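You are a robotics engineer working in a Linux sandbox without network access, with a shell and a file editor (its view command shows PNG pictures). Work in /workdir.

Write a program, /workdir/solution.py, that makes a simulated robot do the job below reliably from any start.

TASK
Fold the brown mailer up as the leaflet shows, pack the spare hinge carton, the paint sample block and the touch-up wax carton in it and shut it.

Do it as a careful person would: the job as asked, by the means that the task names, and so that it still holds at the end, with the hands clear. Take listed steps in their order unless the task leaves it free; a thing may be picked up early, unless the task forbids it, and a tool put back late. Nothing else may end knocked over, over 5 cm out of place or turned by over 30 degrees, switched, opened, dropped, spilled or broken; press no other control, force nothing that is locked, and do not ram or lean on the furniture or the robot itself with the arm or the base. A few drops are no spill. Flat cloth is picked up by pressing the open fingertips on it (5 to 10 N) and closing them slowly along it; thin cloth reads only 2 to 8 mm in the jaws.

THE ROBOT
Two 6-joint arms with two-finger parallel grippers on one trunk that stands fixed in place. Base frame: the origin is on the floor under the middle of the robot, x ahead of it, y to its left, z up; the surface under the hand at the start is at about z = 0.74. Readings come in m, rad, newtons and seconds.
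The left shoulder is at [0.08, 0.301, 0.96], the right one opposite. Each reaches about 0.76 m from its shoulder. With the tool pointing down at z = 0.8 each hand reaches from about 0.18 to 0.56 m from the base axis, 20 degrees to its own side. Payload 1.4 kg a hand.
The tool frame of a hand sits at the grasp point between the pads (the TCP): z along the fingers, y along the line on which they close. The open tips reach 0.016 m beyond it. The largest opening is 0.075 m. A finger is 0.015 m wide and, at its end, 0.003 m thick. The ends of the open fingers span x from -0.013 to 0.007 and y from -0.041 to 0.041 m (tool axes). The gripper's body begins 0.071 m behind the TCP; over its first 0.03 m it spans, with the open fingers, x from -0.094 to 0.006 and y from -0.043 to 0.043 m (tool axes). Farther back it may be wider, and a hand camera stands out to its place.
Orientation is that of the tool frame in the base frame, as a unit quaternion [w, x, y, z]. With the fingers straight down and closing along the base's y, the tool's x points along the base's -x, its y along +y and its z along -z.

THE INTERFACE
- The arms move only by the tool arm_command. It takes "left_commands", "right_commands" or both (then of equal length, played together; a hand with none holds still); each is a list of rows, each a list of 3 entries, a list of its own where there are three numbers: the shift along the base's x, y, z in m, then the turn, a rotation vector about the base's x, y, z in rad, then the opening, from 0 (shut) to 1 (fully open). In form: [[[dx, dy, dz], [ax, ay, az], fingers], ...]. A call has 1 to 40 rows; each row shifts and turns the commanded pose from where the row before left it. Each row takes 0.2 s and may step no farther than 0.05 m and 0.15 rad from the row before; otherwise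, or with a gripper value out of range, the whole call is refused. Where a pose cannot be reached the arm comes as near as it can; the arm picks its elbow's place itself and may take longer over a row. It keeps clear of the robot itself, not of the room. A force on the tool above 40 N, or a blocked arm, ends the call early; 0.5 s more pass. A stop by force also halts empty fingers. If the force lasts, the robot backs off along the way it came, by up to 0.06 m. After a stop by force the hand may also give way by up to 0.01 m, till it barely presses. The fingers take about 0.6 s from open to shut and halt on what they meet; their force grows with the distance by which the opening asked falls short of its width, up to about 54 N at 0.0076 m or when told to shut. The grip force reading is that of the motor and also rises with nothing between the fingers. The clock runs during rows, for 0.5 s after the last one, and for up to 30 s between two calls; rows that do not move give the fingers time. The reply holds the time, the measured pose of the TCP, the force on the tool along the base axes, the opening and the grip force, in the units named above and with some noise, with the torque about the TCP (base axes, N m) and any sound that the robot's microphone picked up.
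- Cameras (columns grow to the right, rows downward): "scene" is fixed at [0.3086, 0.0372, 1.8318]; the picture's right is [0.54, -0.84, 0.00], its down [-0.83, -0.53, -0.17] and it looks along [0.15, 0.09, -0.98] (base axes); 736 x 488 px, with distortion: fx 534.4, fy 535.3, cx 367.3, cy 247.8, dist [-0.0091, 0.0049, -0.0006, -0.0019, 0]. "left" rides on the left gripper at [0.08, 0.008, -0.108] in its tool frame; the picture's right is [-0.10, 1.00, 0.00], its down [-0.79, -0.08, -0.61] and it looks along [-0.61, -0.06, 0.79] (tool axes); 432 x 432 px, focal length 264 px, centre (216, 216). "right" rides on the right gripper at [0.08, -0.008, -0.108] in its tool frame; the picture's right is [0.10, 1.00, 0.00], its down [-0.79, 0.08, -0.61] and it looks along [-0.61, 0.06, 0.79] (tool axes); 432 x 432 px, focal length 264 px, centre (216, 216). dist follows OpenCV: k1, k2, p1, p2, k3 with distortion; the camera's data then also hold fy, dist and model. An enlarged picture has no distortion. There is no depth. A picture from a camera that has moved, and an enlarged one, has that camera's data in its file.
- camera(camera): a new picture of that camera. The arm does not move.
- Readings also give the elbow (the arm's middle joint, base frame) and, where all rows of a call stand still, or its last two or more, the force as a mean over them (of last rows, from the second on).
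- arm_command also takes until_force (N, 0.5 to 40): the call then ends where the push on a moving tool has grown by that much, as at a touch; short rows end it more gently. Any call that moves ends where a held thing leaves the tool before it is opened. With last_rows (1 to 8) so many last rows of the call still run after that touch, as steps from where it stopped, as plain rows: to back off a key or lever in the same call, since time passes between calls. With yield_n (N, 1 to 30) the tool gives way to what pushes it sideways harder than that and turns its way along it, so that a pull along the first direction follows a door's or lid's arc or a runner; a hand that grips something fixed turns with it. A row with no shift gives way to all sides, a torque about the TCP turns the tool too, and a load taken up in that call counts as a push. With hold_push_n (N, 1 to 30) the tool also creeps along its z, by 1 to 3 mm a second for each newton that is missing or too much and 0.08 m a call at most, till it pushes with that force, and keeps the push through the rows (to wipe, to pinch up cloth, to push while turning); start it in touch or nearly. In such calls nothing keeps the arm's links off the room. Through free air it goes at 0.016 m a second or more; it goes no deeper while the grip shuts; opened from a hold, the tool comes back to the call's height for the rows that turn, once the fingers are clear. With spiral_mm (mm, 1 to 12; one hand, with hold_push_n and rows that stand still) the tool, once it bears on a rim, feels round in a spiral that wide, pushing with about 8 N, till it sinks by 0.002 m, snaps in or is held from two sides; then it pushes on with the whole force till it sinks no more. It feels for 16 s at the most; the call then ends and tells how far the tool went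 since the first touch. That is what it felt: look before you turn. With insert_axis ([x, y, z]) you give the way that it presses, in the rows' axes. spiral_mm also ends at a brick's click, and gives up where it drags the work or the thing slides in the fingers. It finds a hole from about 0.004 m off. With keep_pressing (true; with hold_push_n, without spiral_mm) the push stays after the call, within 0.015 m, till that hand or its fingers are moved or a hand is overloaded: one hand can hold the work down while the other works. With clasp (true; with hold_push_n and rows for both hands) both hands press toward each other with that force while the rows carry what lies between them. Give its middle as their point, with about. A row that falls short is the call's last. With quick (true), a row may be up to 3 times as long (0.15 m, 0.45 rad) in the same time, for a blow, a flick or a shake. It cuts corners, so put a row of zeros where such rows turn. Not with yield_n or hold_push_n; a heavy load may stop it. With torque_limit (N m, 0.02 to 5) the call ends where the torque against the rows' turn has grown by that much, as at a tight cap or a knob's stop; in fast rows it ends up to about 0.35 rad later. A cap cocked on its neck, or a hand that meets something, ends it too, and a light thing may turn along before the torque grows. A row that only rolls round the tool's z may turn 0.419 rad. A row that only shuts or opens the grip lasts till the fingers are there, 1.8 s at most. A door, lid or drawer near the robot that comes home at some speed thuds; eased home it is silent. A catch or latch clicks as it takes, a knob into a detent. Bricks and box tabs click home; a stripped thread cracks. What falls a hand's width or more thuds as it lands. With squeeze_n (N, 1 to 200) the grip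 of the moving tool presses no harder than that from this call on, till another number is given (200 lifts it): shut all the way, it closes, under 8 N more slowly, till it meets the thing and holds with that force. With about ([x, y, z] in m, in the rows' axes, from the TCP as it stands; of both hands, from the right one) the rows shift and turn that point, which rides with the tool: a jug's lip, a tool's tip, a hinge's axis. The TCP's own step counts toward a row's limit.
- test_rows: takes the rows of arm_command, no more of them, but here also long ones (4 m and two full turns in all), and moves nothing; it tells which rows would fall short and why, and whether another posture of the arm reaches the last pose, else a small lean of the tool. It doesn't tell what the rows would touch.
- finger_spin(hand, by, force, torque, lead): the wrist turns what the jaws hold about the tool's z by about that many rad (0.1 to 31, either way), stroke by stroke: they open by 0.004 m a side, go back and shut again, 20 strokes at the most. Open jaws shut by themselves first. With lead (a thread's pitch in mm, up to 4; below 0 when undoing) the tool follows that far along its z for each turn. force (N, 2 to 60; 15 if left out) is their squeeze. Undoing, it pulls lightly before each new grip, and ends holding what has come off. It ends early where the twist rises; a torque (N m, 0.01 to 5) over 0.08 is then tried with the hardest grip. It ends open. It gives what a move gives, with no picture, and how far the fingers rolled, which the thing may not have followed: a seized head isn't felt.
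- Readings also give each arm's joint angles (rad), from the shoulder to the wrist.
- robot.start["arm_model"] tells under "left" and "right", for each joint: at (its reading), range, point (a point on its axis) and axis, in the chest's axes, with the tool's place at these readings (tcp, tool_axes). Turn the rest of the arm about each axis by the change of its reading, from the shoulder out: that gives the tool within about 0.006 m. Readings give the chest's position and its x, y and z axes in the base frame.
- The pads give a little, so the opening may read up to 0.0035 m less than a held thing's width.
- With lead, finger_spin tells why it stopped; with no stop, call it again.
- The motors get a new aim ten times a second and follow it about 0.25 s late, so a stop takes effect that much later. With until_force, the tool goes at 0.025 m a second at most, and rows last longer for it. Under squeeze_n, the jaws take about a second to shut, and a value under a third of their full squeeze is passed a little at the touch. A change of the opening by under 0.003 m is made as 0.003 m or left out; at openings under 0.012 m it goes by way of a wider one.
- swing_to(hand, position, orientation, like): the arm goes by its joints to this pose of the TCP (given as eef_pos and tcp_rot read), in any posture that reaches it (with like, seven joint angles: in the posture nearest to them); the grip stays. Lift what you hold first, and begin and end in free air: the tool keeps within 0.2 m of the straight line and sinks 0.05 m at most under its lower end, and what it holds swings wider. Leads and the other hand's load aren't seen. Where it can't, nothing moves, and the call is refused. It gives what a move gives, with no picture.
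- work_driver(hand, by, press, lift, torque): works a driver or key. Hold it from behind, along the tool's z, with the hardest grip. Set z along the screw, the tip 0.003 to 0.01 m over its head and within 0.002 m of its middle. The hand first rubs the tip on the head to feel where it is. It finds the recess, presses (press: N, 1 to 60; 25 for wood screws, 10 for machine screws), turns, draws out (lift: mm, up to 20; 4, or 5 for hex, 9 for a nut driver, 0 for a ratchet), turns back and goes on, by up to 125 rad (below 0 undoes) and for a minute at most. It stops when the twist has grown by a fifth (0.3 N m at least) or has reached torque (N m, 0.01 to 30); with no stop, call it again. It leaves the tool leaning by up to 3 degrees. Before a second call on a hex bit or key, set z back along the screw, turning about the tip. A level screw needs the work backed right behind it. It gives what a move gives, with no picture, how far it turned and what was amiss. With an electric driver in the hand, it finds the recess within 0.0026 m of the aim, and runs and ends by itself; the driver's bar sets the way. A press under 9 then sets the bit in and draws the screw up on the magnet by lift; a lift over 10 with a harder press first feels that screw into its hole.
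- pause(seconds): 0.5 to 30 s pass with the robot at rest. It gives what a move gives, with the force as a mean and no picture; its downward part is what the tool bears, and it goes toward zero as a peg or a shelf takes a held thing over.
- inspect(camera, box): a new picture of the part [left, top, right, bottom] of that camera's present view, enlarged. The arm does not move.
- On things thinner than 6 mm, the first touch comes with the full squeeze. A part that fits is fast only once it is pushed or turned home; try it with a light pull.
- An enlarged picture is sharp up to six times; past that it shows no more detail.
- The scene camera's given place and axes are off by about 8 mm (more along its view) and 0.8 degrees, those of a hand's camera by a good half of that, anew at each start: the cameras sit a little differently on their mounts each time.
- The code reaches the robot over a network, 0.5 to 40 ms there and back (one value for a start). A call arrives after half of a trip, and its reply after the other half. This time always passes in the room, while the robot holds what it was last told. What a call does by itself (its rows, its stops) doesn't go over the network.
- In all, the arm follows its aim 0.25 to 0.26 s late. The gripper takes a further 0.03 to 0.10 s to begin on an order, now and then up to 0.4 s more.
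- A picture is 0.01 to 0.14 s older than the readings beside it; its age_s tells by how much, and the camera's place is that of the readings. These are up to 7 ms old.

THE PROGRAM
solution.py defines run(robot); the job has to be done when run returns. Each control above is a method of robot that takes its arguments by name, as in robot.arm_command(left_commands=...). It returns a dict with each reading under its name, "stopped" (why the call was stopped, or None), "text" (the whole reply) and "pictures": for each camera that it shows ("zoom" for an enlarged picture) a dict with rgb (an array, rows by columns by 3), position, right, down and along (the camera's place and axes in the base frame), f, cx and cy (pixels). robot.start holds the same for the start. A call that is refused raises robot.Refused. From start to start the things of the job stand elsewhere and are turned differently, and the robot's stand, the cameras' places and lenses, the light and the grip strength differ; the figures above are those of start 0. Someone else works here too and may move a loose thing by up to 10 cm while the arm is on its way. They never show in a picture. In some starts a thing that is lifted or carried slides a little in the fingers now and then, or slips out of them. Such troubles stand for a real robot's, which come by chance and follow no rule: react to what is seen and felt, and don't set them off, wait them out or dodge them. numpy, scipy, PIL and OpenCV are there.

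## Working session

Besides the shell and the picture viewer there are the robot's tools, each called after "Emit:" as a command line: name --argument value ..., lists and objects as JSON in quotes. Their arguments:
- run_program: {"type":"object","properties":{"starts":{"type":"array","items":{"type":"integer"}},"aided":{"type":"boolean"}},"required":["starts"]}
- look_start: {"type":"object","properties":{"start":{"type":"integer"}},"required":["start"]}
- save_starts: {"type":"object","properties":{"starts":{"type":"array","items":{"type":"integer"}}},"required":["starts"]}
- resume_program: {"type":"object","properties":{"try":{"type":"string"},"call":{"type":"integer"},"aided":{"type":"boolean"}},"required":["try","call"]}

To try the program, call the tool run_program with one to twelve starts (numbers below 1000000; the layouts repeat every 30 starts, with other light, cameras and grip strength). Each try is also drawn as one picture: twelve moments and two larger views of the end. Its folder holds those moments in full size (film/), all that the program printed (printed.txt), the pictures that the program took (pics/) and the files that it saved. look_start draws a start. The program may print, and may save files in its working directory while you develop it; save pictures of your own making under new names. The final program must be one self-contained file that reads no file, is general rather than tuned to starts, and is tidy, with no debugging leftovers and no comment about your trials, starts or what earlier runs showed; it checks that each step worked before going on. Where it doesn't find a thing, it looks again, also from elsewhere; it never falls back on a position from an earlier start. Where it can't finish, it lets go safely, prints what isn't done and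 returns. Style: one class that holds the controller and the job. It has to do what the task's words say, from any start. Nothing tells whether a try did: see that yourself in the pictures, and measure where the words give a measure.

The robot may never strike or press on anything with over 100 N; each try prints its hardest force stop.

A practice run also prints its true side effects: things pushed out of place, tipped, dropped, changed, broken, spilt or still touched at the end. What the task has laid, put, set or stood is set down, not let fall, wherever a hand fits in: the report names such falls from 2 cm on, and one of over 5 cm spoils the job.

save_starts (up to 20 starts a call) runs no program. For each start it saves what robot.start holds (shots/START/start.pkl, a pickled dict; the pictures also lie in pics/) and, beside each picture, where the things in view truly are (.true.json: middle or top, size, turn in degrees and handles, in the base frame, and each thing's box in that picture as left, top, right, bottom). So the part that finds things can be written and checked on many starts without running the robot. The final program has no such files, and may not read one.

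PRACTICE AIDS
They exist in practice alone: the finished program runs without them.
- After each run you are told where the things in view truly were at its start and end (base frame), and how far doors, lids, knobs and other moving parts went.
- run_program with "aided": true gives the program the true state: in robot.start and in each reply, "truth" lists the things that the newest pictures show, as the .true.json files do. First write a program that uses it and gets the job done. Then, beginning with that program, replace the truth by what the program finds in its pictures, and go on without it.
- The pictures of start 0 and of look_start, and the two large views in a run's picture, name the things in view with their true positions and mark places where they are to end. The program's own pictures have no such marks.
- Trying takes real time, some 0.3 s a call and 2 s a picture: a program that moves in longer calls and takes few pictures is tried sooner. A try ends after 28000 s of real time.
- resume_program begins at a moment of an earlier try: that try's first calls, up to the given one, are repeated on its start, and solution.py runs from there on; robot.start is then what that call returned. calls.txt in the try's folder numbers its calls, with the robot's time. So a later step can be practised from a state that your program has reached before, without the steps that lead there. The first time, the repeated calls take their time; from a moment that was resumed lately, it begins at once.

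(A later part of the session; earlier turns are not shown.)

```bash
cd /workdir; cat dev/prims.py
```

```text
def other(h): return 'left' if h=='right' else 'right'
def natural(h,d):
    """tool x square to d, on the robot's side"""
    x=np.cross(Z,d); return x if x[0]<0 else -x
def slant(h,d,a,psi=None):
    x=natural(h,d); psi=np.clip(a-55,0,20) if psi is None else psi
    return rv(np.cross(d,x)*D(psi))@lean(d,a,x)
def press(b,h,p,R,f,up=0.03,side=np.zeros(3)):
    b.play(**{h:[W(p+up*Z,R,0)]},v=0.04,w=0.14)
    b.play(**{h:[W(p),W(F=-f*Z+side,n=3)]},v=0.015,log='hold')
def rise(b,h,dz=0.04,d=np.zeros(3)):
    p=b.goal[h].p
    b.play(**{h:[W(n=3),W(p+dz*Z),W(p+dz*Z+d)]},v=0.03)
def polar(d,a):
    c,s=np.cos(D(a)),np.sin(D(a)); return c*d+s*Z,c*Z-s*d
def edge_lift(b,h,H,d,L,N,top,tau,la=12,ti=-15,ya=-12,v=0.003):
    x=natural(h,d); c=-x
    R=rv(np.cross(c,-d)*D(ya))@rv(np.cross(c,-Z)*D(ti))@lean(d,la,x)
    o=R@np.array([-0.006 if ti>0 else 0.004,0.0375*np.sign(R[:,1]@d),0])
    Q=lambda p,F=(0,0,0),n=None: W(p-o,R,1,F=F,n=n)
    b.play(**{h:[Q(H+(L+0.018)*d+0.04*Z)]},v=0.04,w=0.14)
    b.play(**{h:[Q(H+(L+0.016)*d),W(F=-3*Z,n=3)]},v=0.012,hold=3)
    z0=(b.tip(h)-b.goal[h].p)[2]; H=H+z0*Z
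    b.play(**{h:[Q(H+L*d,-2.5*Z-3*d,4),W(F=-N*d-2.5*Z,n=4),W(F=-N*d-2.5*Z,n=2),Q(H+L*d+0.002*Z,-N*d,2)]},v=0.005,log='in z0=%.1f'%(z0*1000))
    for a0,a1 in((0,top/3),(top/3,2*top/3),(2*top/3,top)):
        ws=[]
        for al in np.linspace(a0,a1,4)[1:]:
            r,t=polar(d,al); ws.append(Q(H+0.004*Z+L*r,-N*r+tau/L*min(1,al/18)*t))
        b.play(**{h:ws},v=v,hold=1,log='a%d'%a1)
    p=b.goal[h].p
    b.play(**{h:[W(n=4),W(p+0.02*d),W(p+(0.035+L*(1-np.cos(D(top))))*d+0.01*Z)]},v=0.02,hold=1,log='off')
def arc(h,H,d,path,tau,N=0):
    """path: (angle, radius, lean)"""
    ws=[]
    for (a0,r0,l0),(a1,r1,l1) in zip(path,path[1:]):
        for k in np.linspace(0,1,int(abs(a1-a0)//12)+3)[1:]:
            a,rad=a0+k*(a1-a0),r0+k*(r1-r0); r,t=polar(d,a); T=tau/rad*min(1,a/18)
            ws.append(W(H+rad*r-0.004*t,slant(h,d,l0+k*(l1-l0)),0,F=T*t-(N+(0.8*T if r1<r0-0.01 else 0))*r))
    return ws
def sweep(b,h,H,d,path,tau,N=0,v=0.012,log='sweep',hold=2):
    b.play(**{h:arc(h,H,d,path,tau,N)},v=v,hold=hold,log=log)
def unfold(h,H,d,r,l0,l1):
    ws=[]
    for k in np.linspace(0,1,7):
        a=138-k*62; e,t=polar(d,a)
        ws.append(W(H+r*e-0.004*t,slant(h,d,l0+k*(l1-l0)),0,F=0.3/r*max(0,(a-85)/55)*t,n=3))
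    return ws+[W(H+r*Z+0.06*d,n=4)]
def under(b,h,H,d,L,la=55,deep=0.013):
    R=slant(h,d,la)
    b.play(**{h:[W(H+(L+0.02)*d+0.04*Z,R,0)]},v=0.04,w=0.14)
    b.play(**{h:[W(H+(L+0.02)*d+0.003*Z),W(F=-2*Z,n=2),W(H+(L-deep)*d+0.003*Z,F=-2*Z-1.5*d)]},v=0.01,hold=1,log='under')
def away(b,h,y=0.33):
    s=1 if h=='left' else -1
    p=b.goal[h].p
    b.play(**{h:[W(n=2),W([p[0],p[1],max(p[2],0.86)]),W([0.36,s*y,0.90],DOWN)]},v=0.04,w=0.14)
def swing(b,h,p,R,g=None):
    A=b.A[h]; q0=b.q[h]
    sols=[A.ik(np.array(p)-TIP*R[:,2],R,np.r_[q0[:5],r]) for r in(q0[5],1.5,-1.5)]
    q,e=min(sols,key=lambda x:round(x[1],3))
    if e>0.003: print('IKswing',h,e,q,p); raise Halt()
    n=int(np.abs(q-q0).max()/0.3)+1; ws=[]
    for k in np.arange(1,n+1)/n:
        a,Rk=A.fk(q0+k*(q-q0))[:2]; ws.append(W(a+TIP*Rk[:,2],Rk,g))
    b.play(**{h:ws},v=0.04,w=0.14)
def carry(b,h,to,yaw,sx,u0=0.045,la=10):
    U,V,P=boxframe(b); c=P(0,0,0); a=(yaw-b.T['brown mailer']['yaw']+180)%360-180
    s=-1 if h=='left' else 1
    R=lean(-V,6,sx*U); p=P(s*u0,-0.066,0.042)
    swing(b,h,p+0.07*Z,R,0.5)
    b.play(**{h:[W(p),W(g=0,n=6)]},v=0.015,squeeze_n=15,log='pinch')
    to=np.array([*to,0.74])
    b.play(**{h:[W(c+k*(to-c)+rv(Z*D(a*k))@(p-c),rv(Z*D(a*k))@R) for k in np.linspace(0,1,7)[1:]]},v=0.015,w=0.08,hold=2,log='carried')
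    p=b.goal[h].p
    b.play(**{h:[W(g=0.5,n=4),W(p+0.07*Z)]},v=0.02,log='free')
def hold_in(b,h,u=-0.05,v=-0.005,f=15):
    U,V,P=boxframe(b); s=1 if h=='left' else -1
    R=rv(-s*V*D(15))@lean(-V,22,-V)
    press(b,h,P(s*u,v,0.003),R,f,up=0.10)
def ear(b,h,sv,z=0.022,rad=0.04,la=40):
    """sv: -1 front, +1 back"""
    U,V,P=boxframe(b); s=-1 if h=='left' else 1; d=s*U; n=-sv*V
    H=P(s*0.100,sv*0.067,z)
    def Q(a,off,T,psi):
        c,k=np.cos(D(a)),np.sin(D(a)); r=c*d+k*n; t=c*n-k*d
        return W(H+rad*r-off*t,slant(h,d,la,psi),0,F=T*t-0.4*T*Z)
    psi=(lambda a:10+a*10/140) if sv<0 else (lambda a:a*25/140)
    w=Q(0,0.032,0,psi(0))
    b.play(**{h:[W(w.p+0.06*d+0.07*Z,w.R,0),W(w.p+0.05*d),w]},v=0.03,w=0.14)
    b.play(**{h:[Q(a,0.006,0.1/rad*min(1,a/20),psi(a)) for a in range(0,91,15)]},v=0.008,hold=1,log='ear90')
    b.play(**{h:[Q(a,0.005,0.1/rad,psi(a)) for a in range(105,136,15)]+[Q(145,0.005,4,psi(145))]},v=0.008,hold=2,log='ear140')
    b.take(b.robot.pause(seconds=10))
    w=Q(80,0.012,0,psi(80))
    b.play(**{h:[Q(120,0.005,1,psi(120)),Q(100,0.005,0.5,psi(100)),w,W(w.p+0.05*d+0.02*Z)]},v=0.012,hold=1,log='earoff')
def att(d,a,back):
    """lean toward d by a, then tip the hand toward the robot by back"""
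    x=natural(None,d)
    return rv(np.cross(Z,x)*D(back))@lean(d,a,x)
def side_under(b,h,v0=-0.02):
    U,V,P=boxframe(b); s=-1 if h=='left' else 1; d=s*U; o=other(h)
    R=lean(-V,6,-d); p=P(-s*0.04,-0.071,0.042)
    swing(b,o,p+0.07*Z,R,0.6)
    b.play(**{o:[W(p),W(g=0,n=6)]},v=0.015,squeeze_n=15,log='pinch')
    b.play(**{o:[W(P(-s*0.04,-0.0615,0.042)),W(P(-s*0.04,-0.058,0.075))]},v=0.01,hold=2,log='up')
    b.cam(h)
    under(b,h,P(s*0.1032,v0,0),d,0.1345,deep=0.02)
    b.cam(h)
    b.play(**{o:[W(P(-s*0.04,-0.0615,0.046)),W(g=0.5,n=4),W(p+0.07*Z)]},v=0.015,log='down')
    hold_in(b,o,u=-0.04,f=18)
def side_roll(b,h,v0=-0.02):
    U,V,P=boxframe(b); s=-1 if h=='left' else 1; d=s*U
    H=P(s*0.1032,v0,0.0015)
    def Q(H,a,rad,la,back,T,g=0):
        r,t=polar(d,a); R=att(d,la,back)
        return W(H+rad*r-0.004*t+0.0375*g*d,R,g,F=T*t)
    b.play(**{h:[Q(H,a,0.112,55,a/9,2*min(1,a/18)) for a in range(6,91,12)]},v=0.012,hold=2,log='wall90')
    b.cam(h)
    T=P(s*0.1015,v0,0.067)
    b.play(**{h:[Q(T,a,0.042,55-(a-90)*55/70,10+(a-90)/14,2+(a-90)/25) for a in range(100,161,10)]},v=0.008,hold=2,log='over')
    b.cam(h)
    b.play(**{h:[Q(T,160,0.042,0,15,5,g) for g in np.linspace(0.1,0.9,9)]},v=0.008,hold=2,log='open')
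    b.cam(h)
    R=att(d,0,15)
    G=lambda ui,z,w,F: W(P(s*(ui+w/2),v0,z),R,w/0.075,F=F)
    b.play(**{h:[G(0.063,0.055,0.0675,-5*Z),G(0.066,0.05,0.05,-5*Z),G(0.07,0.035,0.042,-5*Z)]},v=0.005,hold=2,log='down')
    b.cam(h)
    r=b.play(**{h:[G(0.08,0.025,0.028,-4*Z),G(0.088,0.02,0.02,-3*Z),G(0.0985,0.02,0,-3*Z)]},v=0.004,hold=5,log='pinch',squeeze_n=30)
    print(r['text'][-300:])
    b.cam(h)
    b.play(**{h:[W(g=0.5,n=4),W(P(s*0.0985,v0-0.02,0.12))]},v=0.015,log='free')
def wall_up(b,h,sv):
    U,V,P=boxframe(b); s=-1 if h=='left' else 1; d=s*U
    R=slant(h,d,45,10) if sv>0 else att(d,30,0)
    Q=lambda v,F=0,u=0.08,z=0.045: W(P(s*u,sv*v,z),R,0,F=-sv*F*V)
    if sv>0: b.play(**{h:[Q(0.02,u=0.22,z=0.11),Q(0.12,u=0.2),Q(0.12)]},v=0.03,w=0.14)
    else: b.play(**{h:[Q(0.02,u=0.2,z=0.14),Q(0.11,z=0.1,u=0.1),Q(0.11)]},v=0.03,w=0.14)
    b.play(**{h:[Q(0.085),Q(0.068,2.5)]},v=0.008,hold=2,log='wallup')
    b.play(**{h:[Q(0.074,0.5),Q(0.085)]},v=0.003)
    b.play(**{h:[Q(0.12),Q(0.12,u=0.2),Q(0.02,u=0.22,z=0.11)] if sv>0 else [Q(0.11),Q(0.11,z=0.12)]},v=0.03,log='walloff')
def roll(b,h,v0=-0.015):
    U,V,P=boxframe(b); s=-1 if h=='left' else 1; d=s*U
    R=att(d,0,15)
    G=lambda ui,z,w,F=(0,0,0): W(P(s*(ui+w/2),v0,z),R,w/0.075,F=F)
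    b.play(**{h:[G(0.17,0.13,0.07),G(0.16,0.085,0.07)]},v=0.03,w=0.14)
    b.play(**{h:[G(0.10,0.09,0.07,-1.5*d-1*Z),G(0.07,0.085,0.07,-1.5*d-3*Z)]},v=0.008,hold=1,log='over')
    b.play(**{h:[G(0.063,0.068,0.07,-1*d-4*Z),G(0.063,0.055,0.065,-5*Z),G(0.064,0.048,0.05,-5*Z)]},v=0.005,hold=2,log='down')
    b.cam(h)
    b.play(**{h:[G(0.07,0.035,0.042,-5*Z)]},v=0.004,hold=2,log='down2')
    b.cam(h)
    r=b.play(**{h:[G(0.08,0.025,0.028,-4*Z),G(0.088,0.02,0.02,-3*Z),G(0.0985,0.02,0,-3*Z)]},v=0.004,hold=5,log='pinch',squeeze_n=30)
    print([l for l in r['text'].splitlines() if 'sound' in l or 'click' in l], [k for k in r if 'sound' in k])
    b.cam(h)
    b.play(**{h:[W(g=0.5,n=4),W(P(s*0.0985,v0-0.02,0.12))]},v=0.015,log='free')
def roll2(b,h,v0=-0.005,back=28):
    U,V,P=boxframe(b); s=-1 if h=='left' else 1; d=s*U
    def G(uo,z,w,la,F=(0,0,0)):
        "outer finger pad at uo,z"
        R=att(d,la,back); y=R[:,1]*np.sign(R[:,1]@d)
        return W(P(s*uo,v0,z)-y*w/2,R,w/0.075,F=F)
    b.play(**{h:[G(0.2,0.12,0.075,45),G(0.18,0.04,0.075,45)]},v=0.03,w=0.14)
    b.play(**{h:[G(0.13,0.047,0.075,45,-2*d),G(0.105,0.052,0.07,45,-4*d)]},v=0.008,hold=1,log='wall')
    b.cam(h)
    b.play(**{h:[G(0.105,0.055,0.05,35,-4*d),G(0.105,0.055,0.042,15,-3*d-4*Z),G(0.105,0.05,0.04,5,-3*d-5*Z)]},v=0.005,w=0.06,hold=2,log='down')
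    b.cam(h)
    b.play(**{h:[G(0.105,0.035,0.037,0,-2*d-6*Z)]},v=0.003,hold=2,log='down2')
    b.cam(h)
    r=b.play(**{h:[G(0.105,0.025,0.025,0,-5*Z),G(0.105,0.02,0.018,0,-3*Z),G(0.0985,0.02,0,0,-3*Z)]},v=0.003,hold=5,log='pinch',squeeze_n=30)
    print([l for l in r['text'].splitlines() if 'sound' in l or 'click' in l], [k for k in r if 'sound' in k])
    b.cam(h)
    b.play(**{h:[W(g=0.5,n=4),W(P(s*0.0985,v0-0.04,0.12))]},v=0.015,log='free')
def trim(b,h,dirs,k=0.8):
    e=b.tip(h)-b.goal[h].p
    for t in dirs: b.off[h]=b.off[h]-k*(e@t)*t
def ear(b,h,sv,z=0.022,rad=0.04,la=40,top=142):
    """sv: -1 front, +1 back"""
    U,V,P=boxframe(b); s=-1 if h=='left' else 1; d=s*U; n=-sv*V
    H=P(s*0.100,sv*0.067,z)
    def Q(a,off,T):
        c,k=np.cos(D(a)),np.sin(D(a)); r=c*d+k*n; t=c*n-k*d
        return W(H+rad*r-off*t,slant(h,d,la,10+a*10/140 if sv<0 else a*25/140),0,F=T*t-0.4*T*Z)
    w=Q(0,0.032,0)
    b.play(**{h:[W(w.p+0.06*d+0.07*Z,w.R,0),W(w.p+0.05*d),w]},v=0.03,w=0.14)
    b.play(**{h:[Q(a,0.006,0.1/rad*min(1,a/20)) for a in range(0,91,15)]},v=0.008,hold=1,log='ear90')
    trim(b,h,[U,V])
    b.play(**{h:[Q(a,0.005,0.1/rad) for a in (105,120)]},v=0.008,hold=1,log='ear120')
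    trim(b,h,[U,V])
    b.play(**{h:[Q(a,0.005,0.1/rad) for a in (130,top)]},v=0.008,hold=1,log='ear140')
    trim(b,h,[U,V])
    b.play(**{h:[Q(top,0.005,0.1/rad)]},v=0.008,hold=1,log='ear140')
    b.take(b.robot.pause(seconds=10))
    w=Q(80,0.012,0); b.off[h]=np.zeros(3)
    b.play(**{h:[Q(120,0.005,1),Q(100,0.005,0.5),w,W(w.p+0.05*d+0.02*Z)]},v=0.012,hold=1,log='earoff')
    p=b.goal[h].p; b.play(**{h:W(p+0.07*Z)})
def hold_in(b,h,u=-0.05,v=-0.005,f=15):
    U,V,P=boxframe(b); s=1 if h=='left' else -1
    swing(b,h,P(s*u,v,0.11),att(-s*U,22,20),0)
    press(b,h,P(s*u,v,0.003),b.goal[h].R,f,up=0.03)
def prebend(b,h,v0=-0.015):
    U,V,P=boxframe(b); s=-1 if h=='left' else 1; d=s*U
    H=P(s*0.1032,v0,0.0015)
    def Q(a,T,off=0.004):
        r,t=polar(d,a); return W(H+0.112*r-off*t,att(d,55,a/9),0,F=T*t)
    b.play(**{h:[Q(a,2*min(1,a/18)) for a in range(6,91,12)]},v=0.012,hold=2,log='wall90')
    b.play(**{h:[Q(70,1),Q(50,0),Q(40,0,0.012)]},v=0.012,hold=2,log='back')
def hold_ears(b,h,f=14):
    U,V,P=boxframe(b); s=-1 if h=='left' else 1; d=s*U
    R=frame(-Z,x=d); R=rv(np.cross(Z,d)*D(8))@rv(np.cross(Z,-V)*D(0))@R
    swing(b,h,P(s*0.10,0,0.11),R,1)
    b.cam(h)
    b.play(**{h:[W(P(s*0.10,0,0.066)),W(P(s*0.10,0,0.064),F=-6*Z,n=3)]},v=0.008,hold=1,log='onears')
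    b.cam(h)
    b.play(**{h:[W(P(s*0.10,0,0.06),g=g,F=-8*Z,n=1) for g in np.linspace(0.95,0.65,7)]+[W(F=-f*Z,n=3)]},v=0.008,hold=1,log='closed')
    b.cam(h)
def roll3(b,h,v0=-0.005,back=28):
    U,V,P=boxframe(b); s=-1 if h=='left' else 1; d=s*U
    H=P(s*0.1032,v0,0.0015)
    def Q(H,a,rad,la,bk,T,g=0,N=0):
        r,t=polar(d,a); R=att(d,la,bk)
        return W(H+rad*r-0.004*t+0.0375*g*d,R,g,F=T*t-N*r)
    b.play(**{h:[Q(H,a,0.11,55,a/6,2*(a-48)/42,N=1.5*(a-48)/42) for a in range(48,91,7)]},v=0.012,hold=2,log='wall90')
    T=P(s*0.1015,v0,0.067)
    b.play(**{h:[Q(T,a,0.042,55-(a-90)*55/70,15+(a-90)*(back-15)/70,2+(a-90)/25) for a in range(100,161,10)]},v=0.008,hold=2,log='over')
    b.play(**{h:[Q(T,160,0.042,0,back,5,g) for g in np.linspace(0.1,0.9,9)]},v=0.008,hold=2,log='open')
    b.cam(h)
    R=att(d,0,back)
    G=lambda ui,z,w,F: W(P(s*(ui+w/2),v0,z),R,w/0.075,F=F)
    b.play(**{h:[G(0.063,0.055,0.0675,-5*Z),G(0.066,0.05,0.045,-5*Z),G(0.07,0.035,0.037,-5*Z)]},v=0.005,hold=2,log='down')
    b.cam(h)
    r=b.play(**{h:[G(0.08,0.025,0.026,-4*Z),G(0.088,0.02,0.018,-3*Z),G(0.0995,0.02,0,-3*Z)]},v=0.004,hold=5,log='pinch',squeeze_n=30)
    print([l for l in r['text'].splitlines() if 'sound' in l or 'click' in l], [k for k in r if 'sound' in k])
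    b.cam(h)
    b.play(**{h:[W(g=0.5,n=4),W(P(s*0.0985,v0-0.04,0.12))]},v=0.015,log='free')
def hold_ear(b,h,f=12):
    U,V,P=boxframe(b); s=-1 if h=='left' else 1; d=s*U
    R=att(d,10,42)
    swing(b,h,P(s*0.106,0.01,0.10),R,0.6)
    b.play(**{h:[W(P(s*0.106,0.043,0.04)),W(g=0,n=6)]},v=0.012,squeeze_n=15,log='earpinch')
    b.play(**{h:[W(P(s*0.10,0.028,0.034),F=-f*Z,n=6)]},v=0.008,hold=2,log='eardown')
    b.cam(h)
def roll4(b,h,a0=39,v0=-0.01,back=36,w=0.05):
    U,V,P=boxframe(b); s=-1 if h=='left' else 1; d=s*U
    H=P(s*0.1032,v0,0.0015); T=P(s*0.1015,v0,0.067)
    def Q(H,a,rad,la,bk,T,N=0):
        r,t=polar(d,a); R=att(d,la,bk); y=R[:,1]*np.sign(R[:,1]@d)
        return W(H+rad*r-0.004*t+y*w/2,R,w/0.075,F=T*t-N*r)
    def G(uo,z,w,la,F=(0,0,0)):
        R=att(d,la,back); y=R[:,1]*np.sign(R[:,1]@d)
        return W(P(s*uo,v0,z)-y*w/2,R,w/0.075,F=F)
    q=Q(H,a0-4,0.112,45,10,0)
    b.play(**{h:[W(q.p+0.05*d,q.R,q.g),q]},v=0.02)
    b.play(**{h:[Q(H,a,0.112,45,10+(a-a0)/3,2*(a-a0)/45,N=1.0*(a-a0)/45) for a in np.linspace(a0,90,7)]},v=0.012,hold=2,log='wall90')
    b.play(**{h:[Q(T,a,0.044,45-(a-90)/5,27+(a-90)*(back-27)/70,2+(a-90)/30) for a in range(100,161,10)]},v=0.008,hold=2,log='over')
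    b.cam(h)
    b.play(**{h:[G(0.105,0.055,0.048,28,-4*d-2*Z),G(0.105,0.055,0.042,15,-3*d-4*Z),G(0.105,0.05,0.04,5,-3*d-5*Z)]},v=0.005,w=0.06,hold=2,log='down')
    b.cam(h)
    b.play(**{h:[G(0.105,0.035,0.037,0,-2*d-6*Z)]},v=0.003,hold=2,log='down2')
    r=b.play(**{h:[G(0.105,0.028,0.025,0,-5*Z),G(0.105,0.025,0.018,0,-3*Z),G(0.0995,0.025,0,0,-3*Z)]},v=0.003,hold=5,log='pinch',squeeze_n=20)
    print([l for l in r['text'].splitlines() if 'sound' in l or 'click' in l], [k for k in r if 'sound' in k])
    b.cam(h)
    r=b.play(**{h:[W(F=-20*Z,n=4)]},hold=3,log='press')
    print([l for l in r['text'].splitlines() if 'sound' in l or 'click' in l], [k for k in r if 'sound' in k])
    b.play(**{h:[W(n=3),W(g=0.5,n=4)]},v=0.015,log='free')
    b.play(**{h:[W(P(s*0.0985,v0-0.05,0.12))]},v=0.015,log='free')
def back_up(b,h):
    U,V,P=boxframe(b); s=-1 if h=='left' else 1; d=s*U
    R=slant(h,d,42,10)
    Q=lambda v,F=0,u=0.085,z=0.04: W(P(s*u,v,z),R,0,F=-F*V)
    b.play(**{h:[Q(0.0,u=0.25,z=0.06),Q(0.115,u=0.23),Q(0.115)]},v=0.03,w=0.14)
    b.play(**{h:[Q(0.085),Q(0.069,2.5)]},v=0.008,hold=2,log='wallup')
    b.play(**{h:[Q(0.073,0.5),Q(0.083)]},v=0.003)
    b.play(**{h:[Q(0.11),Q(0.11,u=0.23),Q(0.0,u=0.25,z=0.06)]},v=0.03,log='walloff')
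def hold_front(b,h,f=10):
    U,V,P=boxframe(b); s=-1 if h=='left' else 1; d=s*U
< truncated lines 274-407 >
...>0]+'E'; I=np.interp
    def Q(a,T,gap=0):
        c,k=np.cos(D(a)),np.sin(D(a)); r=c*d+k*n; t=c*n-k*d
        H=P(s*0.100,sv*I(a,[90,170],[0.0635,0.068]),z)
        R=att(d,I(a,[0,75,110,170],[45,40,38,10]),I(a,[0,45,90,120],[0,15,38,52]))@rv(Z*s*D(I(a,[0,60,110,140],[20,38,38,20]))) if sv>0 else slant(h,d,40,10+np.clip(a,0,140)*10/140)
        return W(H+rad*r-(0.0015+gap+support(R,t))*t,R,0,F=T*t-0.4*T*Z)
    w=Q(-12,0,0.02); expect(b,name)
    b.play(**{h:[W(w.p+0.06*d+0.07*Z,w.R,0),W(w.p+0.05*d),w]},v=0.03,w=0.14)
    b.play(**{h:[Q(a,2.5*min(1,(a+12)/25)) for a in range(-12,100,14)]},v=0.01,hold=1,log='ear90')
    trim(b,h,[U,V],0.6)
    b.play(**{h:[Q(a,2.5) for a in (100,115,130,145,158)]+[Q(170,3.5)]+[W(F=Q(170,3.5).F,n=dwell)]+[Q(150,1.8),Q(130,1.2),Q(110,0.6),Q(90,0),Q(80,0,0.008)]},v=0.008,hold=1,log='earback')
    b.off[h]=np.zeros(3); p=b.goal[h].p
    b.play(**{h:[W(p+0.04*d+0.01*Z),W(p+0.06*d+0.08*Z-0.03*V)]},v=0.03); expect(b,'',**{name:90})
def back_up(b,h):
    U,V,P=boxframe(b); s=-1 if h=='left' else 1; d=s*U
    R=att(d,50,-15)@rv(Z*s*D(12)); o=support(R,-V)
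    Q=lambda v,F=0,u=0.085,z=0.032: W(P(s*u,v+o,z),R,0,F=-F*V)
    b.play(**{h:[Q(0.0,u=0.2,z=0.07),Q(0.105,u=0.19,z=0.04),Q(0.105)]},v=0.03,w=0.14)
    b.play(**{h:[Q(0.08),Q(0.062,2.5)]},v=0.008,hold=2,log='wallup')
    b.play(**{h:[Q(0.066,0.5),Q(0.076)]},v=0.003)
    b.play(**{h:[Q(0.10),Q(0.10,u=0.19,z=0.04),Q(0.0,u=0.2,z=0.07)]},v=0.03,log='walloff')
def corner(R,t):
    C=np.array([R@[x,y,0] for x in(-0.007,0.006) for y in(-0.003,0.003)]); w=np.exp((C@t)/0.001)
    return w@C/w.sum()
def ear(b,h,sv,z=0.022,rad=0.034,dwell=3):
    U,V,P=boxframe(b); s=-1 if h=='left' else 1; d=s*U; n=-sv*V
    name='LR'[s>0]+'FB'[sv>0]+'E'; I=np.interp; T0=0.1/rad
    def Q(a,T,gap=0):
        c,k=np.cos(D(a)),np.sin(D(a)); r=c*d+k*n; t=c*n-k*d
        H=P(s*0.100,sv*I(a,[90,170],[0.0635,0.068]),z)
        R=att(d,I(a,[0,75,110,170],[45,40,38,10]),I(a,[0,45,90,120],[0,15,38,52]))@rv(Z*s*D(I(a,[0,60,110,140],[20,38,38,20]))) if sv>0 else slant(h,d,40,10+np.clip(a,0,140)*10/140)
        return W(H+I(a,[100,150],[rad,0.042])*r-(0.0015+gap)*t-corner(R,t),R,0,F=T*t-0.4*T*Z)
    w=Q(-12,0,0.02); expect(b,name)
    b.play(**{h:[W(w.p+0.06*d+0.07*Z,w.R,0),W(w.p+0.05*d),w]},v=0.03,w=0.14)
    b.play(**{h:[Q(a,T0*min(1,(a+12)/25)) for a in range(-12,50,14)]},v=0.01,hold=1,log='ear45')
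    trim(b,h,[U,V],0.6)
    b.play(**{h:[Q(a,T0) for a in range(58,101,14)]},v=0.01,hold=1,log='ear100')
    trim(b,h,[U,V],0.6)
    b.play(**{h:[Q(a,T0) for a in (115,130,145,158)]+[Q(170,3.5)]+[W(F=Q(170,3.5).F,n=dwell)]+[Q(150,1.8),Q(130,1.2),Q(110,0.6),Q(90,0),Q(80,0,0.008)]},v=0.008,hold=1,log='earback')
    b.off[h]=np.zeros(3); p=b.goal[h].p
    b.play(**{h:[W(p+0.04*d+0.01*Z),W(p+0.06*d+0.08*Z-0.03*V)]},v=0.03); expect(b,'',**{name:90})
def back_up(b,h):
    U,V,P=boxframe(b); s=-1 if h=='left' else 1; d=s*U
    R=att(d,50,0)@rv(Z*s*D(38)); o=corner(R,-V)
    Q=lambda v,F=0,u=0.082,z=0.032: W(P(s*u,v,z)-o,R,0,F=-F*V)
    b.play(**{h:[Q(0.0,u=0.2,z=0.07),Q(0.10,u=0.19,z=0.04),Q(0.10)]},v=0.03,w=0.14)
    track(b,h,[Q(0.08),Q(0.07,1),Q(0.063,2),Q(0.059,2.5),Q(0.057,2.5)],fmax=4.5,gain=0.5); print('wallup',b.angles())
    b.play(**{h:[Q(0.063,0.5),Q(0.077)]},v=0.003)
    b.play(**{h:[Q(0.10),Q(0.10,u=0.19,z=0.04),Q(0.0,u=0.2,z=0.07)]},v=0.03,log='walloff')
def hold_in(b,h,u=-0.035,v=0.005,f=15):
    U,V,P=boxframe(b); s=1 if h=='left' else -1
    R=att(-s*U,12,24); p=P(s*u,v,0.003)
    swing(b,h,p-0.045*V+0.1*Z,R,0)
    b.play(**{h:[W(p+0.025*Z-0.006*V),W(p,n=3),W(F=-f*Z,n=3)]},v=0.02,log='hold')
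def side_under(b,h,v0=-0.02):
    U,V,P=boxframe(b); s=-1 if h=='left' else 1; d=s*U; o=other(h)
    R=lean(-V,6,-d); p=P(-s*0.04,-0.071,0.042)
    swing(b,o,p+0.07*Z,R,0.6)
    b.play(**{o:[W(p),W(g=0,n=6)]},v=0.015,squeeze_n=15,log='pinch')
    b.play(**{o:[W(P(-s*0.04,-0.0615,0.042)),W(P(-s*0.04,-0.058,0.075))]},v=0.01,hold=2,log='up')
    under(b,h,P(s*0.1032,v0,0),d,0.1345,deep=0.02)
    b.play(**{o:[W(P(-s*0.04,-0.0615,0.046)),W(P(-s*0.04,-0.0615,0.042),lean(V,6,-d),F=-4*Z,n=4)]},v=0.015,hold=1,log='down')
    b.play(**{o:[W(g=0.5,n=4),W(p+0.07*Z)]},v=0.015,log='open')
    hold_in(b,o,f=18)
def home(b,h):
    U,V,P=boxframe(b); s=-1 if h=='left' else 1
    b.play(**{h:[W(P(s*0.2,-0.07,0.14),att(s*U,10,10))]},v=0.04,w=0.14)
def compliance(b,h):
    q=b.q[h]; p,R,P,Ax=b.A[h].fk(q); J=np.cross(Ax,p+TIP*R[:,2]-P).T
    return J@np.diag(1/KP)@J.T
def track(b,h,ws,fmax=6,S=np.eye(3),Fi=None,gain=0.7,v=0.01,show=None,**kw):
    """follows ws, one call each, learning the load"""
    Fi=np.zeros(3) if Fi is None else Fi; S=np.array(S).T
    for w in ws:
        F=w.F+Fi; n=np.linalg.norm(F[:2])
        F[:2]*=min(1,fmax/max(n,1e-6)); F[2]=w.F[2]+np.clip(Fi[2],-4,5); Fi=F-w.F
        snd(b.play(**{h:W(w.p,w.R,w.g,F,w.n)},v=v,**kw))
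        e=b.goal[h].p-b.tip(h)
        if np.linalg.norm(S.T@e)>0.02: print('blocked',e,b.angles()); raise Halt()
        if show: print('  ',np.round(-1000*e).astype(int),F.round(1),*['%.0f'%b.T.get(k,{'now':0})['now'] for k in show])
        Fi=Fi+gain*S@np.linalg.solve(S.T@compliance(b,h)@S,S.T@e)
    return Fi
def ear(b,h,sv,z=0.022,rad=0.036,dwell=3):
    U,V,P=boxframe(b); s=-1 if h=='left' else 1; d=s*U; n=-sv*V
    name='LR'[s>0]+'FB'[sv>0]+'E'; I=np.interp; T0=0.07/rad
    show=[h+(' back' if sv>0 else ' front')+' ear',('back' if sv>0 else 'front')+' wall'] if sv>0 else None
    def Q(a,T,gap=0):
        c,k=np.cos(D(a)),np.sin(D(a)); r=c*d+k*n; t=c*n-k*d
        H=P(s*0.100,sv*I(a,[90,170],[0.0635,0.066]),z)
        R=att(d,I(a,[0,75,110,170],[45,40,38,10]),I(a,[0,45,90,120],[0,15,38,52]))@rv(Z*s*D(I(a,[0,60,110,140],[20,38,38,20]))) if sv>0 else att(d,I(a,[0,75,110,150],[35,40,40,36]),I(a,[0,45,110,160],[28,25,2,-10]))@rv(Z*s*D(I(a,[0,45,90,150],[72,65,42,58])))
        return W(H+I(a,[100,150],[rad,0.042])*r-(0.0015+gap)*t-corner(R,t),R,0,F=T*t)
    w=Q(-12,0,0.02); expect(b,name)
    b.play(**{h:[W(w.p+0.06*d+0.08*Z,w.R,0),W(w.p+0.05*d+0.01*Z),w]},v=0.03,w=0.14)
    Fi=track(b,h,[Q(a,T0*min(1,(a+12)/25)) for a in list(range(-12,143,14))+([146] if sv>0 else [156,170,175])],fmax=4,gain=0.5)
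    if sv>0: b.take(b.robot.pause(seconds=10)); b.cam(h); print(b.angles())
    b.play(**{h:[Q(145,1.8),Q(130,1.2),Q(110,0.6),Q(90,0),Q(80,0,0.008)]},v=0.008,hold=1,log='earback')
    p=b.goal[h].p
    b.play(**{h:[W(p+0.04*d+0.01*Z),W(p+0.06*d+0.08*Z-0.03*V)]},v=0.03); expect(b,'',**{name:90})
def hold_in(b,h,u=-0.03,v=-0.012,f=15):
    U,V,P=boxframe(b); s=1 if h=='left' else -1
    R=att(-s*U,9,20); p=P(s*u,v,0.003)
    swing(b,h,p-0.036*V+0.1*Z,R,0)
    Fi=track(b,h,[W(p+0.025*Z-0.009*V),W(p+0.006*Z-0.002*V,n=3)],v=0.02,S=[U,V])
    b.play(**{h:[W(p,F=Fi-3*Z,n=2),W(F=Fi-f*Z,n=3)]},v=0.02,log='hold')
def leave_in(b,h):
    U,V,P=boxframe(b); p=b.goal[h].p
    b.play(**{h:[W(n=3),W(p+0.025*Z-0.009*V),W(p-0.036*V+0.1*Z)]},v=0.02)
def lock(b,h):
    U,V,P=boxframe(b); s=-1 if h=='left' else 1; d=s*U
    def G(uo,z,w,la,F=(0,0,0),back=20,v0=-0.005,n=None):
        R=att(d,la,back); y=R[:,1]*np.sign(R[:,1]@d)
        return W(P(s*uo,v0,z)-y*w/2,R,w/0.075,F=F,n=n)
    b.play(**{h:[G(0.105,0.028,0.028,0,-3*Z-d,n=4),G(0.105,0.024,0.018,0,-Z-d,n=4),G(0.105,0.022,0.01,0,n=4)]},hold=1,squeeze_n=20); ang(b,'pinch',h)
    b.play(**{h:[W(g=0,n=5)]},hold=4,squeeze_n=200); ang(b,'hard',h)
    b.play(**{h:[W(g=0,F=-8*Z,n=4)]},hold=10,squeeze_n=5); ang(b,'soft',h)
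    b.play(**{h:[W(n=3),W(g=0.5,n=4),W(P(s*0.1,-0.03,0.1))]},v=0.02,squeeze_n=200); ang(b,'free',h)
    Rr=att(d,55,22); o=0.018*Rr[:,2]+0.008*Z
    b.play(**{h:W(P(s*0.097,-0.012,0.09)+o,Rr,0)})
    track(b,h,[W(P(s*0.097,-0.012,0.08)+o,Rr),W(P(s*0.097,-0.012,0.074)+o,Rr)],S=[U,V])
    b.mem['at']={h:-0.018}
    for f in(8,20):
        snd(b.play(**{h:[W(P(s*0.097,-0.012,0.068)+o,F=-f*Z,n=4)]},hold=2)); ang(b,'tip%d'%f,h)
    b.play(**{h:[W(n=4),W(P(s*0.097,-0.012,0.1)+o)]},v=0.015); ang(b,'off',h); b.mem['at']={}
def roll6(b,h,v0=-0.005,back=20):
    U,V,P=boxframe(b); s=-1 if h=='left' else 1; d=s*U; I=np.interp
    T=P(s*0.1015,v0,0.067)
    def Q(H,a,rad,la,bk,T,w):
        r,t=polar(d,a); R=att(d,la,bk); y=R[:,1]*np.sign(R[:,1]@d)
        return W(H+rad*r-0.004*t+y*w/2,R,w/0.075,F=T*t)
    def G(uo,z,w,la,F=(0,0,0)):
        R=att(d,la,back); y=R[:,1]*np.sign(R[:,1]@d)
        return W(P(s*uo,v0,z)-y*w/2,R,w/0.075,F=F)
    b.play(**{h:[Q(T,a,0.044,45-(a-90)/5,10+(a-90)*(back-10)/70,2+(a-90)/30,I(a,[90,140],[0.05,0.07])) for a in range(100,161,10)]},v=0.008,hold=2); ang(b,'over',h)
    b.play(**{h:[G(0.12,0.045,0.066,26,-3*d-3*Z),G(0.112,0.045,0.054,15,-3*d-4*Z),G(0.105,0.045,0.042,5,-2*d-5*Z)]},v=0.005,w=0.06,hold=2); ang(b,'down',h)
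    snd(b.play(**{h:[G(0.105,0.035,0.037,0,-2*d-6*Z)]},v=0.003,hold=2)); ang(b,'down2',h)
def lock(b,h):
    U,V,P=boxframe(b); s=-1 if h=='left' else 1; d=s*U
    def G(z,w,la,F=(0,0,0),back=20,v0=-0.005,n=None,g=None):
        R=att(d,la,back); y=R[:,1]*np.sign(R[:,1]@d)
        return W(P(s*(0.105+(0.066-z)*np.tan(D(-la))),v0,z)-y*w/2,R,w/0.075 if g is None else g,F=F,n=n)
    leave_in(b,other(h)); away(b,other(h))
    b.play(**{h:[G(0.025,0.038,-8,-3*Z,n=5),G(0.018,0.036,-14,-2*Z,n=5)]},hold=1,squeeze_n=200); ang(b,'lean',h)
    b.play(**{h:[G(0.018,0.028,-12,n=3),G(0.018,0.02,-8,n=3),G(0.018,0.014,-4,n=3),G(0.018,0.01,0,n=4,g=0)]},hold=3); ang(b,'hard',h)
    b.play(**{h:[W(g=0,F=-8*Z,n=4)]},hold=10,squeeze_n=5); ang(b,'soft',h)
    b.play(**{h:[W(n=3),W(g=0.5,n=4),W(P(s*0.1,-0.03,0.1))]},v=0.02,squeeze_n=200); ang(b,'free',h)
    U,V,P=boxframe(b)
    Rr=att(d,55,22); o=0.018*Rr[:,2]+0.008*Z
    b.play(**{h:W(P(s*0.097,-0.012,0.09)+o,Rr,0)})
    track(b,h,[W(P(s*0.097,-0.012,0.08)+o,Rr),W(P(s*0.097,-0.012,0.074)+o,Rr)],S=[U,V])
    b.mem['at']={h:-0.018}
    for f in(8,20):
        snd(b.play(**{h:[W(P(s*0.097,-0.012,0.068)+o,F=-f*Z,n=4)]},hold=2)); ang(b,'tip%d'%f,h)
    b.play(**{h:[W(n=4),W(P(s*0.097,-0.012,0.1)+o)]},v=0.015); ang(b,'off',h); b.mem['at']={}
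def drop(b,h):
    U,V,P=boxframe(b); s=-1 if h=='left' else 1; d=s*U
    snd(b.play(**{h:[W(g=0,F=-8*Z,n=4)]},hold=2,squeeze_n=5)); ang(b,'soft',h)
    snd(b.play(**{h:[W(g=0,F=-14*Z,n=4)]},hold=2,squeeze_n=5)); ang(b,'soft',h)
    snd(b.play(**{h:[W(g=0,F=-22*Z,n=4)]},hold=2,squeeze_n=5)); ang(b,'soft',h)
    b.play(**{h:[W(g=0.4,F=-8*Z,n=3),W(n=3),W(P(s*0.1,-0.03,0.1))]},v=0.02,squeeze_n=200); ang(b,'free',h)
def flank(b,h):
    U,V,P=boxframe(b); s=-1 if h=='left' else 1; d=s*U
    Rr=att(d,55,22); o=0.018*Rr[:,2]+0.008*Z
    b.play(**{h:W(P(s*0.097,-0.012,0.09)+o,Rr,0)})
    track(b,h,[W(P(s*0.097,-0.012,0.08)+o,Rr),W(P(s*0.097,-0.012,0.074)+o,Rr)],S=[U,V])
    b.mem['at']={h:-0.018}
    for f in(8,20):
        snd(b.play(**{h:[W(P(s*0.097,-0.012,0.068)+o,F=-f*Z,n=4)]},hold=2)); ang(b,'tip%d'%f,h)
    b.play(**{h:[W(n=4),W(P(s*0.097,-0.012,0.1)+o)]},v=0.015); ang(b,'off',h); b.mem['at']={}
def pack(b,h,name,u,back=23,off=0.02):
    t=b.T[name]; a=D(t['yaw']); x=np.array([np.cos(a),np.sin(a),0]); base=np.array([0.08,0.3 if h=='left' else -0.3,0])
    c=np.array(t['centre'][:2]+[0.746]); w=t['size'][1]
    if x@(base-c)<0: x=-x
    back=18; R=lean(x,back,x); c=c+off*x
    swing(b,h,c+0.10*Z,R,1)
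    track(b,h,[W(c+0.03*Z)],v=0.02)
    b.play(**{h:[W(c),W(g=0,n=6)]},v=0.01,squeeze_n=8,hold=3,log='grip')
    b.play(**{h:[W(c+0.10*Z)]},v=0.02,log='up')
    U,V,P=boxframe(b); R=lean(-V,back,-V); p=P(u,-off,0.009)
    swing(b,h,P(-0.22 if h=='left' else 0.22,-0.05,0.11),R); b.play(**{h:W(p+0.09*Z-0.02*V)},v=0.03)
    Fi=track(b,h,[W(p+0.07*Z),W(p+0.015*Z)],v=0.02); b.cam(h)
    b.play(**{h:[W(p,F=Fi-Z),W(g=(w+0.008)/0.075,F=Fi-Z,n=4)]},v=0.008,hold=1,log='put')
    b.play(**{h:[W(p+0.03*Z),W(p+0.10*Z-0.02*V)]},v=0.02); b.cam(h); b.play(**{h:W(P(-0.22 if h=='left' else 0.22,-0.05,0.11))},v=0.04); print(b.T[name]['centre'],b.T[name]['yaw'])
def spread(b,h):
    U,V,P=boxframe(b); R=lean(-V,23,-V); p=P(0,-0.003,0.009)
    b.play(**{h:W(p+0.09*Z-0.02*V,R,0)},v=0.04)
    Fi=track(b,h,[W(p+0.03*Z)],v=0.02)
    b.play(**{h:[W(p,F=Fi)]+[W(g=g,F=Fi,n=1) for g in np.linspace(0.1,0.66,8)]+[W(g=0.5,F=Fi,n=2),W(p+0.10*Z-0.01*V)]},v=0.015,log='spread'); b.cam(h)
def hold_front(b,h,f=12,u=0.06):
    U,V,P=boxframe(b); s=-1 if h=='left' else 1; d=s*U
    R=lean(-V,3,d); p=P(s*u,-0.0625,0.045)
    swing(b,h,p+0.06*Z,R,0.5)
    Fi=track(b,h,[W(p+0.03*Z)],v=0.02)
    b.play(**{h:[W(p,F=Fi),W(g=0,F=Fi,n=6),W(F=Fi-f*Z,n=3)]},v=0.015,squeeze_n=35,log='hold')
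def leave_front(b,h):
    p=b.goal[h].p; b.play(**{h:[W(n=3),W(g=0.5,n=4),W(p+0.06*Z)]},v=0.02)
def flap(b,h,top=110):
    U,V,P=boxframe(b); s=-1 if h=='left' else 1; d=s*U; La=D(b.T['lid']['now'])
    H=P(s*0.062,0.0625-0.12*np.sin(La),0.186); R0=lean(d,50,-d)
    def Q(a,g=None,back=0,T=0):
        Ra=rv(U*D(a)); return W(H+Ra@(0.028*Z-back*R0[:,2]),Ra@R0,g)
    expect(b,'TF'); w=Q(0,0.5,0.07)
    swing(b,h,w.p+0.05*d-0.05*V,w.R,0.5); b.play(**{h:[w,Q(0,0.5)]},v=0.02,hold=1,log='at'); b.cam(h)
    b.play(**{h:[W(g=0,n=6)]},squeeze_n=30,log='pinch')
    for a in(30,60,90,top): b.play(**{h:[Q(k) for k in np.linspace(a-30,a,4)[1:]]},w=0.08,hold=1,log='a%d'%a)
    b.play(**{h:[Q(k) for k in np.linspace(top,60,5)]+[Q(60,0.5),W(n=3),Q(60,0.5,0.08)]},w=0.1,hold=1,log='off'); expect(b,'',TF=55)
def wing(b,h,z=0.122,rad=0.042):
    U,V,P=boxframe(b); s=-1 if h=='left' else 1; d=s*U; La=D(b.T['lid']['now']); I=np.interp
    vl=0.0625-0.06*np.sin(La); H=P(s*0.092,vl,z); R=lean(d,55,-d); name='LR'[s>0]+'LW'
    def Q(a,T,gap=0):
        c,k=np.cos(D(a)),np.sin(D(a)); r=c*d-k*V; t=-c*V-k*d
        w=0.055 if a<90 else 0.013+rad*k
        return W(H+rad*r-(0.004+gap)*t+V*(w/2+0.0015),R,w/0.075,F=T*t)
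    expect(b,name); w=Q(0,0,0.025)
    swing(b,h,w.p+0.09*d-0.1*V,R,w.g); b.play(**{h:[W(w.p+0.07*d),w]},v=0.03,log='at'); b.cam(h)
    track(b,h,[Q(a,3.5*min(1,(a+10)/25)) for a in range(0,151,15)],fmax=5,gain=0.5,show=[h+' lid wing','lid'])
    b.play(**{h:[W(P(s*0.055,vl-0.003,z),g=0,n=5)]},squeeze_n=15,hold=2,log='pinch')
    b.play(**{h:[Q(a,0) for a in(150,120,90,75)]},v=0.015,log='back'); p=b.goal[h].p
    b.play(**{h:[W(p+0.09*d),W(p+0.12*d-0.1*V)]},v=0.03,log='off'); expect(b,'',**{name:90})
def flap(b,h,top=80,back=25):
    U,V,P=boxframe(b); s=-1 if h=='left' else 1; d=s*U; La=b.T['lid']['now']
    H=P(s*0.062,0.0625,0.0663); R0=lean(d,50,-d)
    def Q(a,l,g=None,out=0,T=0):
        Ra=rv(U*D(a)); Rl=rv(U*D(l)); return W(H+Rl@(0.12*Z)+Ra@(0.028*Z-out*R0[:,2]),Ra@R0,g,F=T*Rl@V)
    expect(b,'TF'); w=Q(0,La,0.5,0.07)
    swing(b,h,w.p+0.05*d-0.05*V,w.R,0.5); b.play(**{h:[w,Q(0,La,0.5)]},v=0.02,hold=1,log='at'); b.cam(h)
    b.play(**{h:[W(g=0,n=6)]},squeeze_n=30,log='pinch'); expect(b,'TF',L=-back)
    track(b,h,[Q(k*top,La+k*(-back-La),T=4*min(1,4*k)) for k in np.linspace(0,1,9)[1:]],fmax=7,gain=0.5,show=['tuck flap','lid'])
    b.play(**{h:[Q(65,-18,T=2),Q(45,-8),Q(45,-8,0.5),W(n=3),Q(45,-8,0.5,0.08)]},w=0.1,hold=1,log='off'); expect(b,'',TF=55,L=-8)
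```

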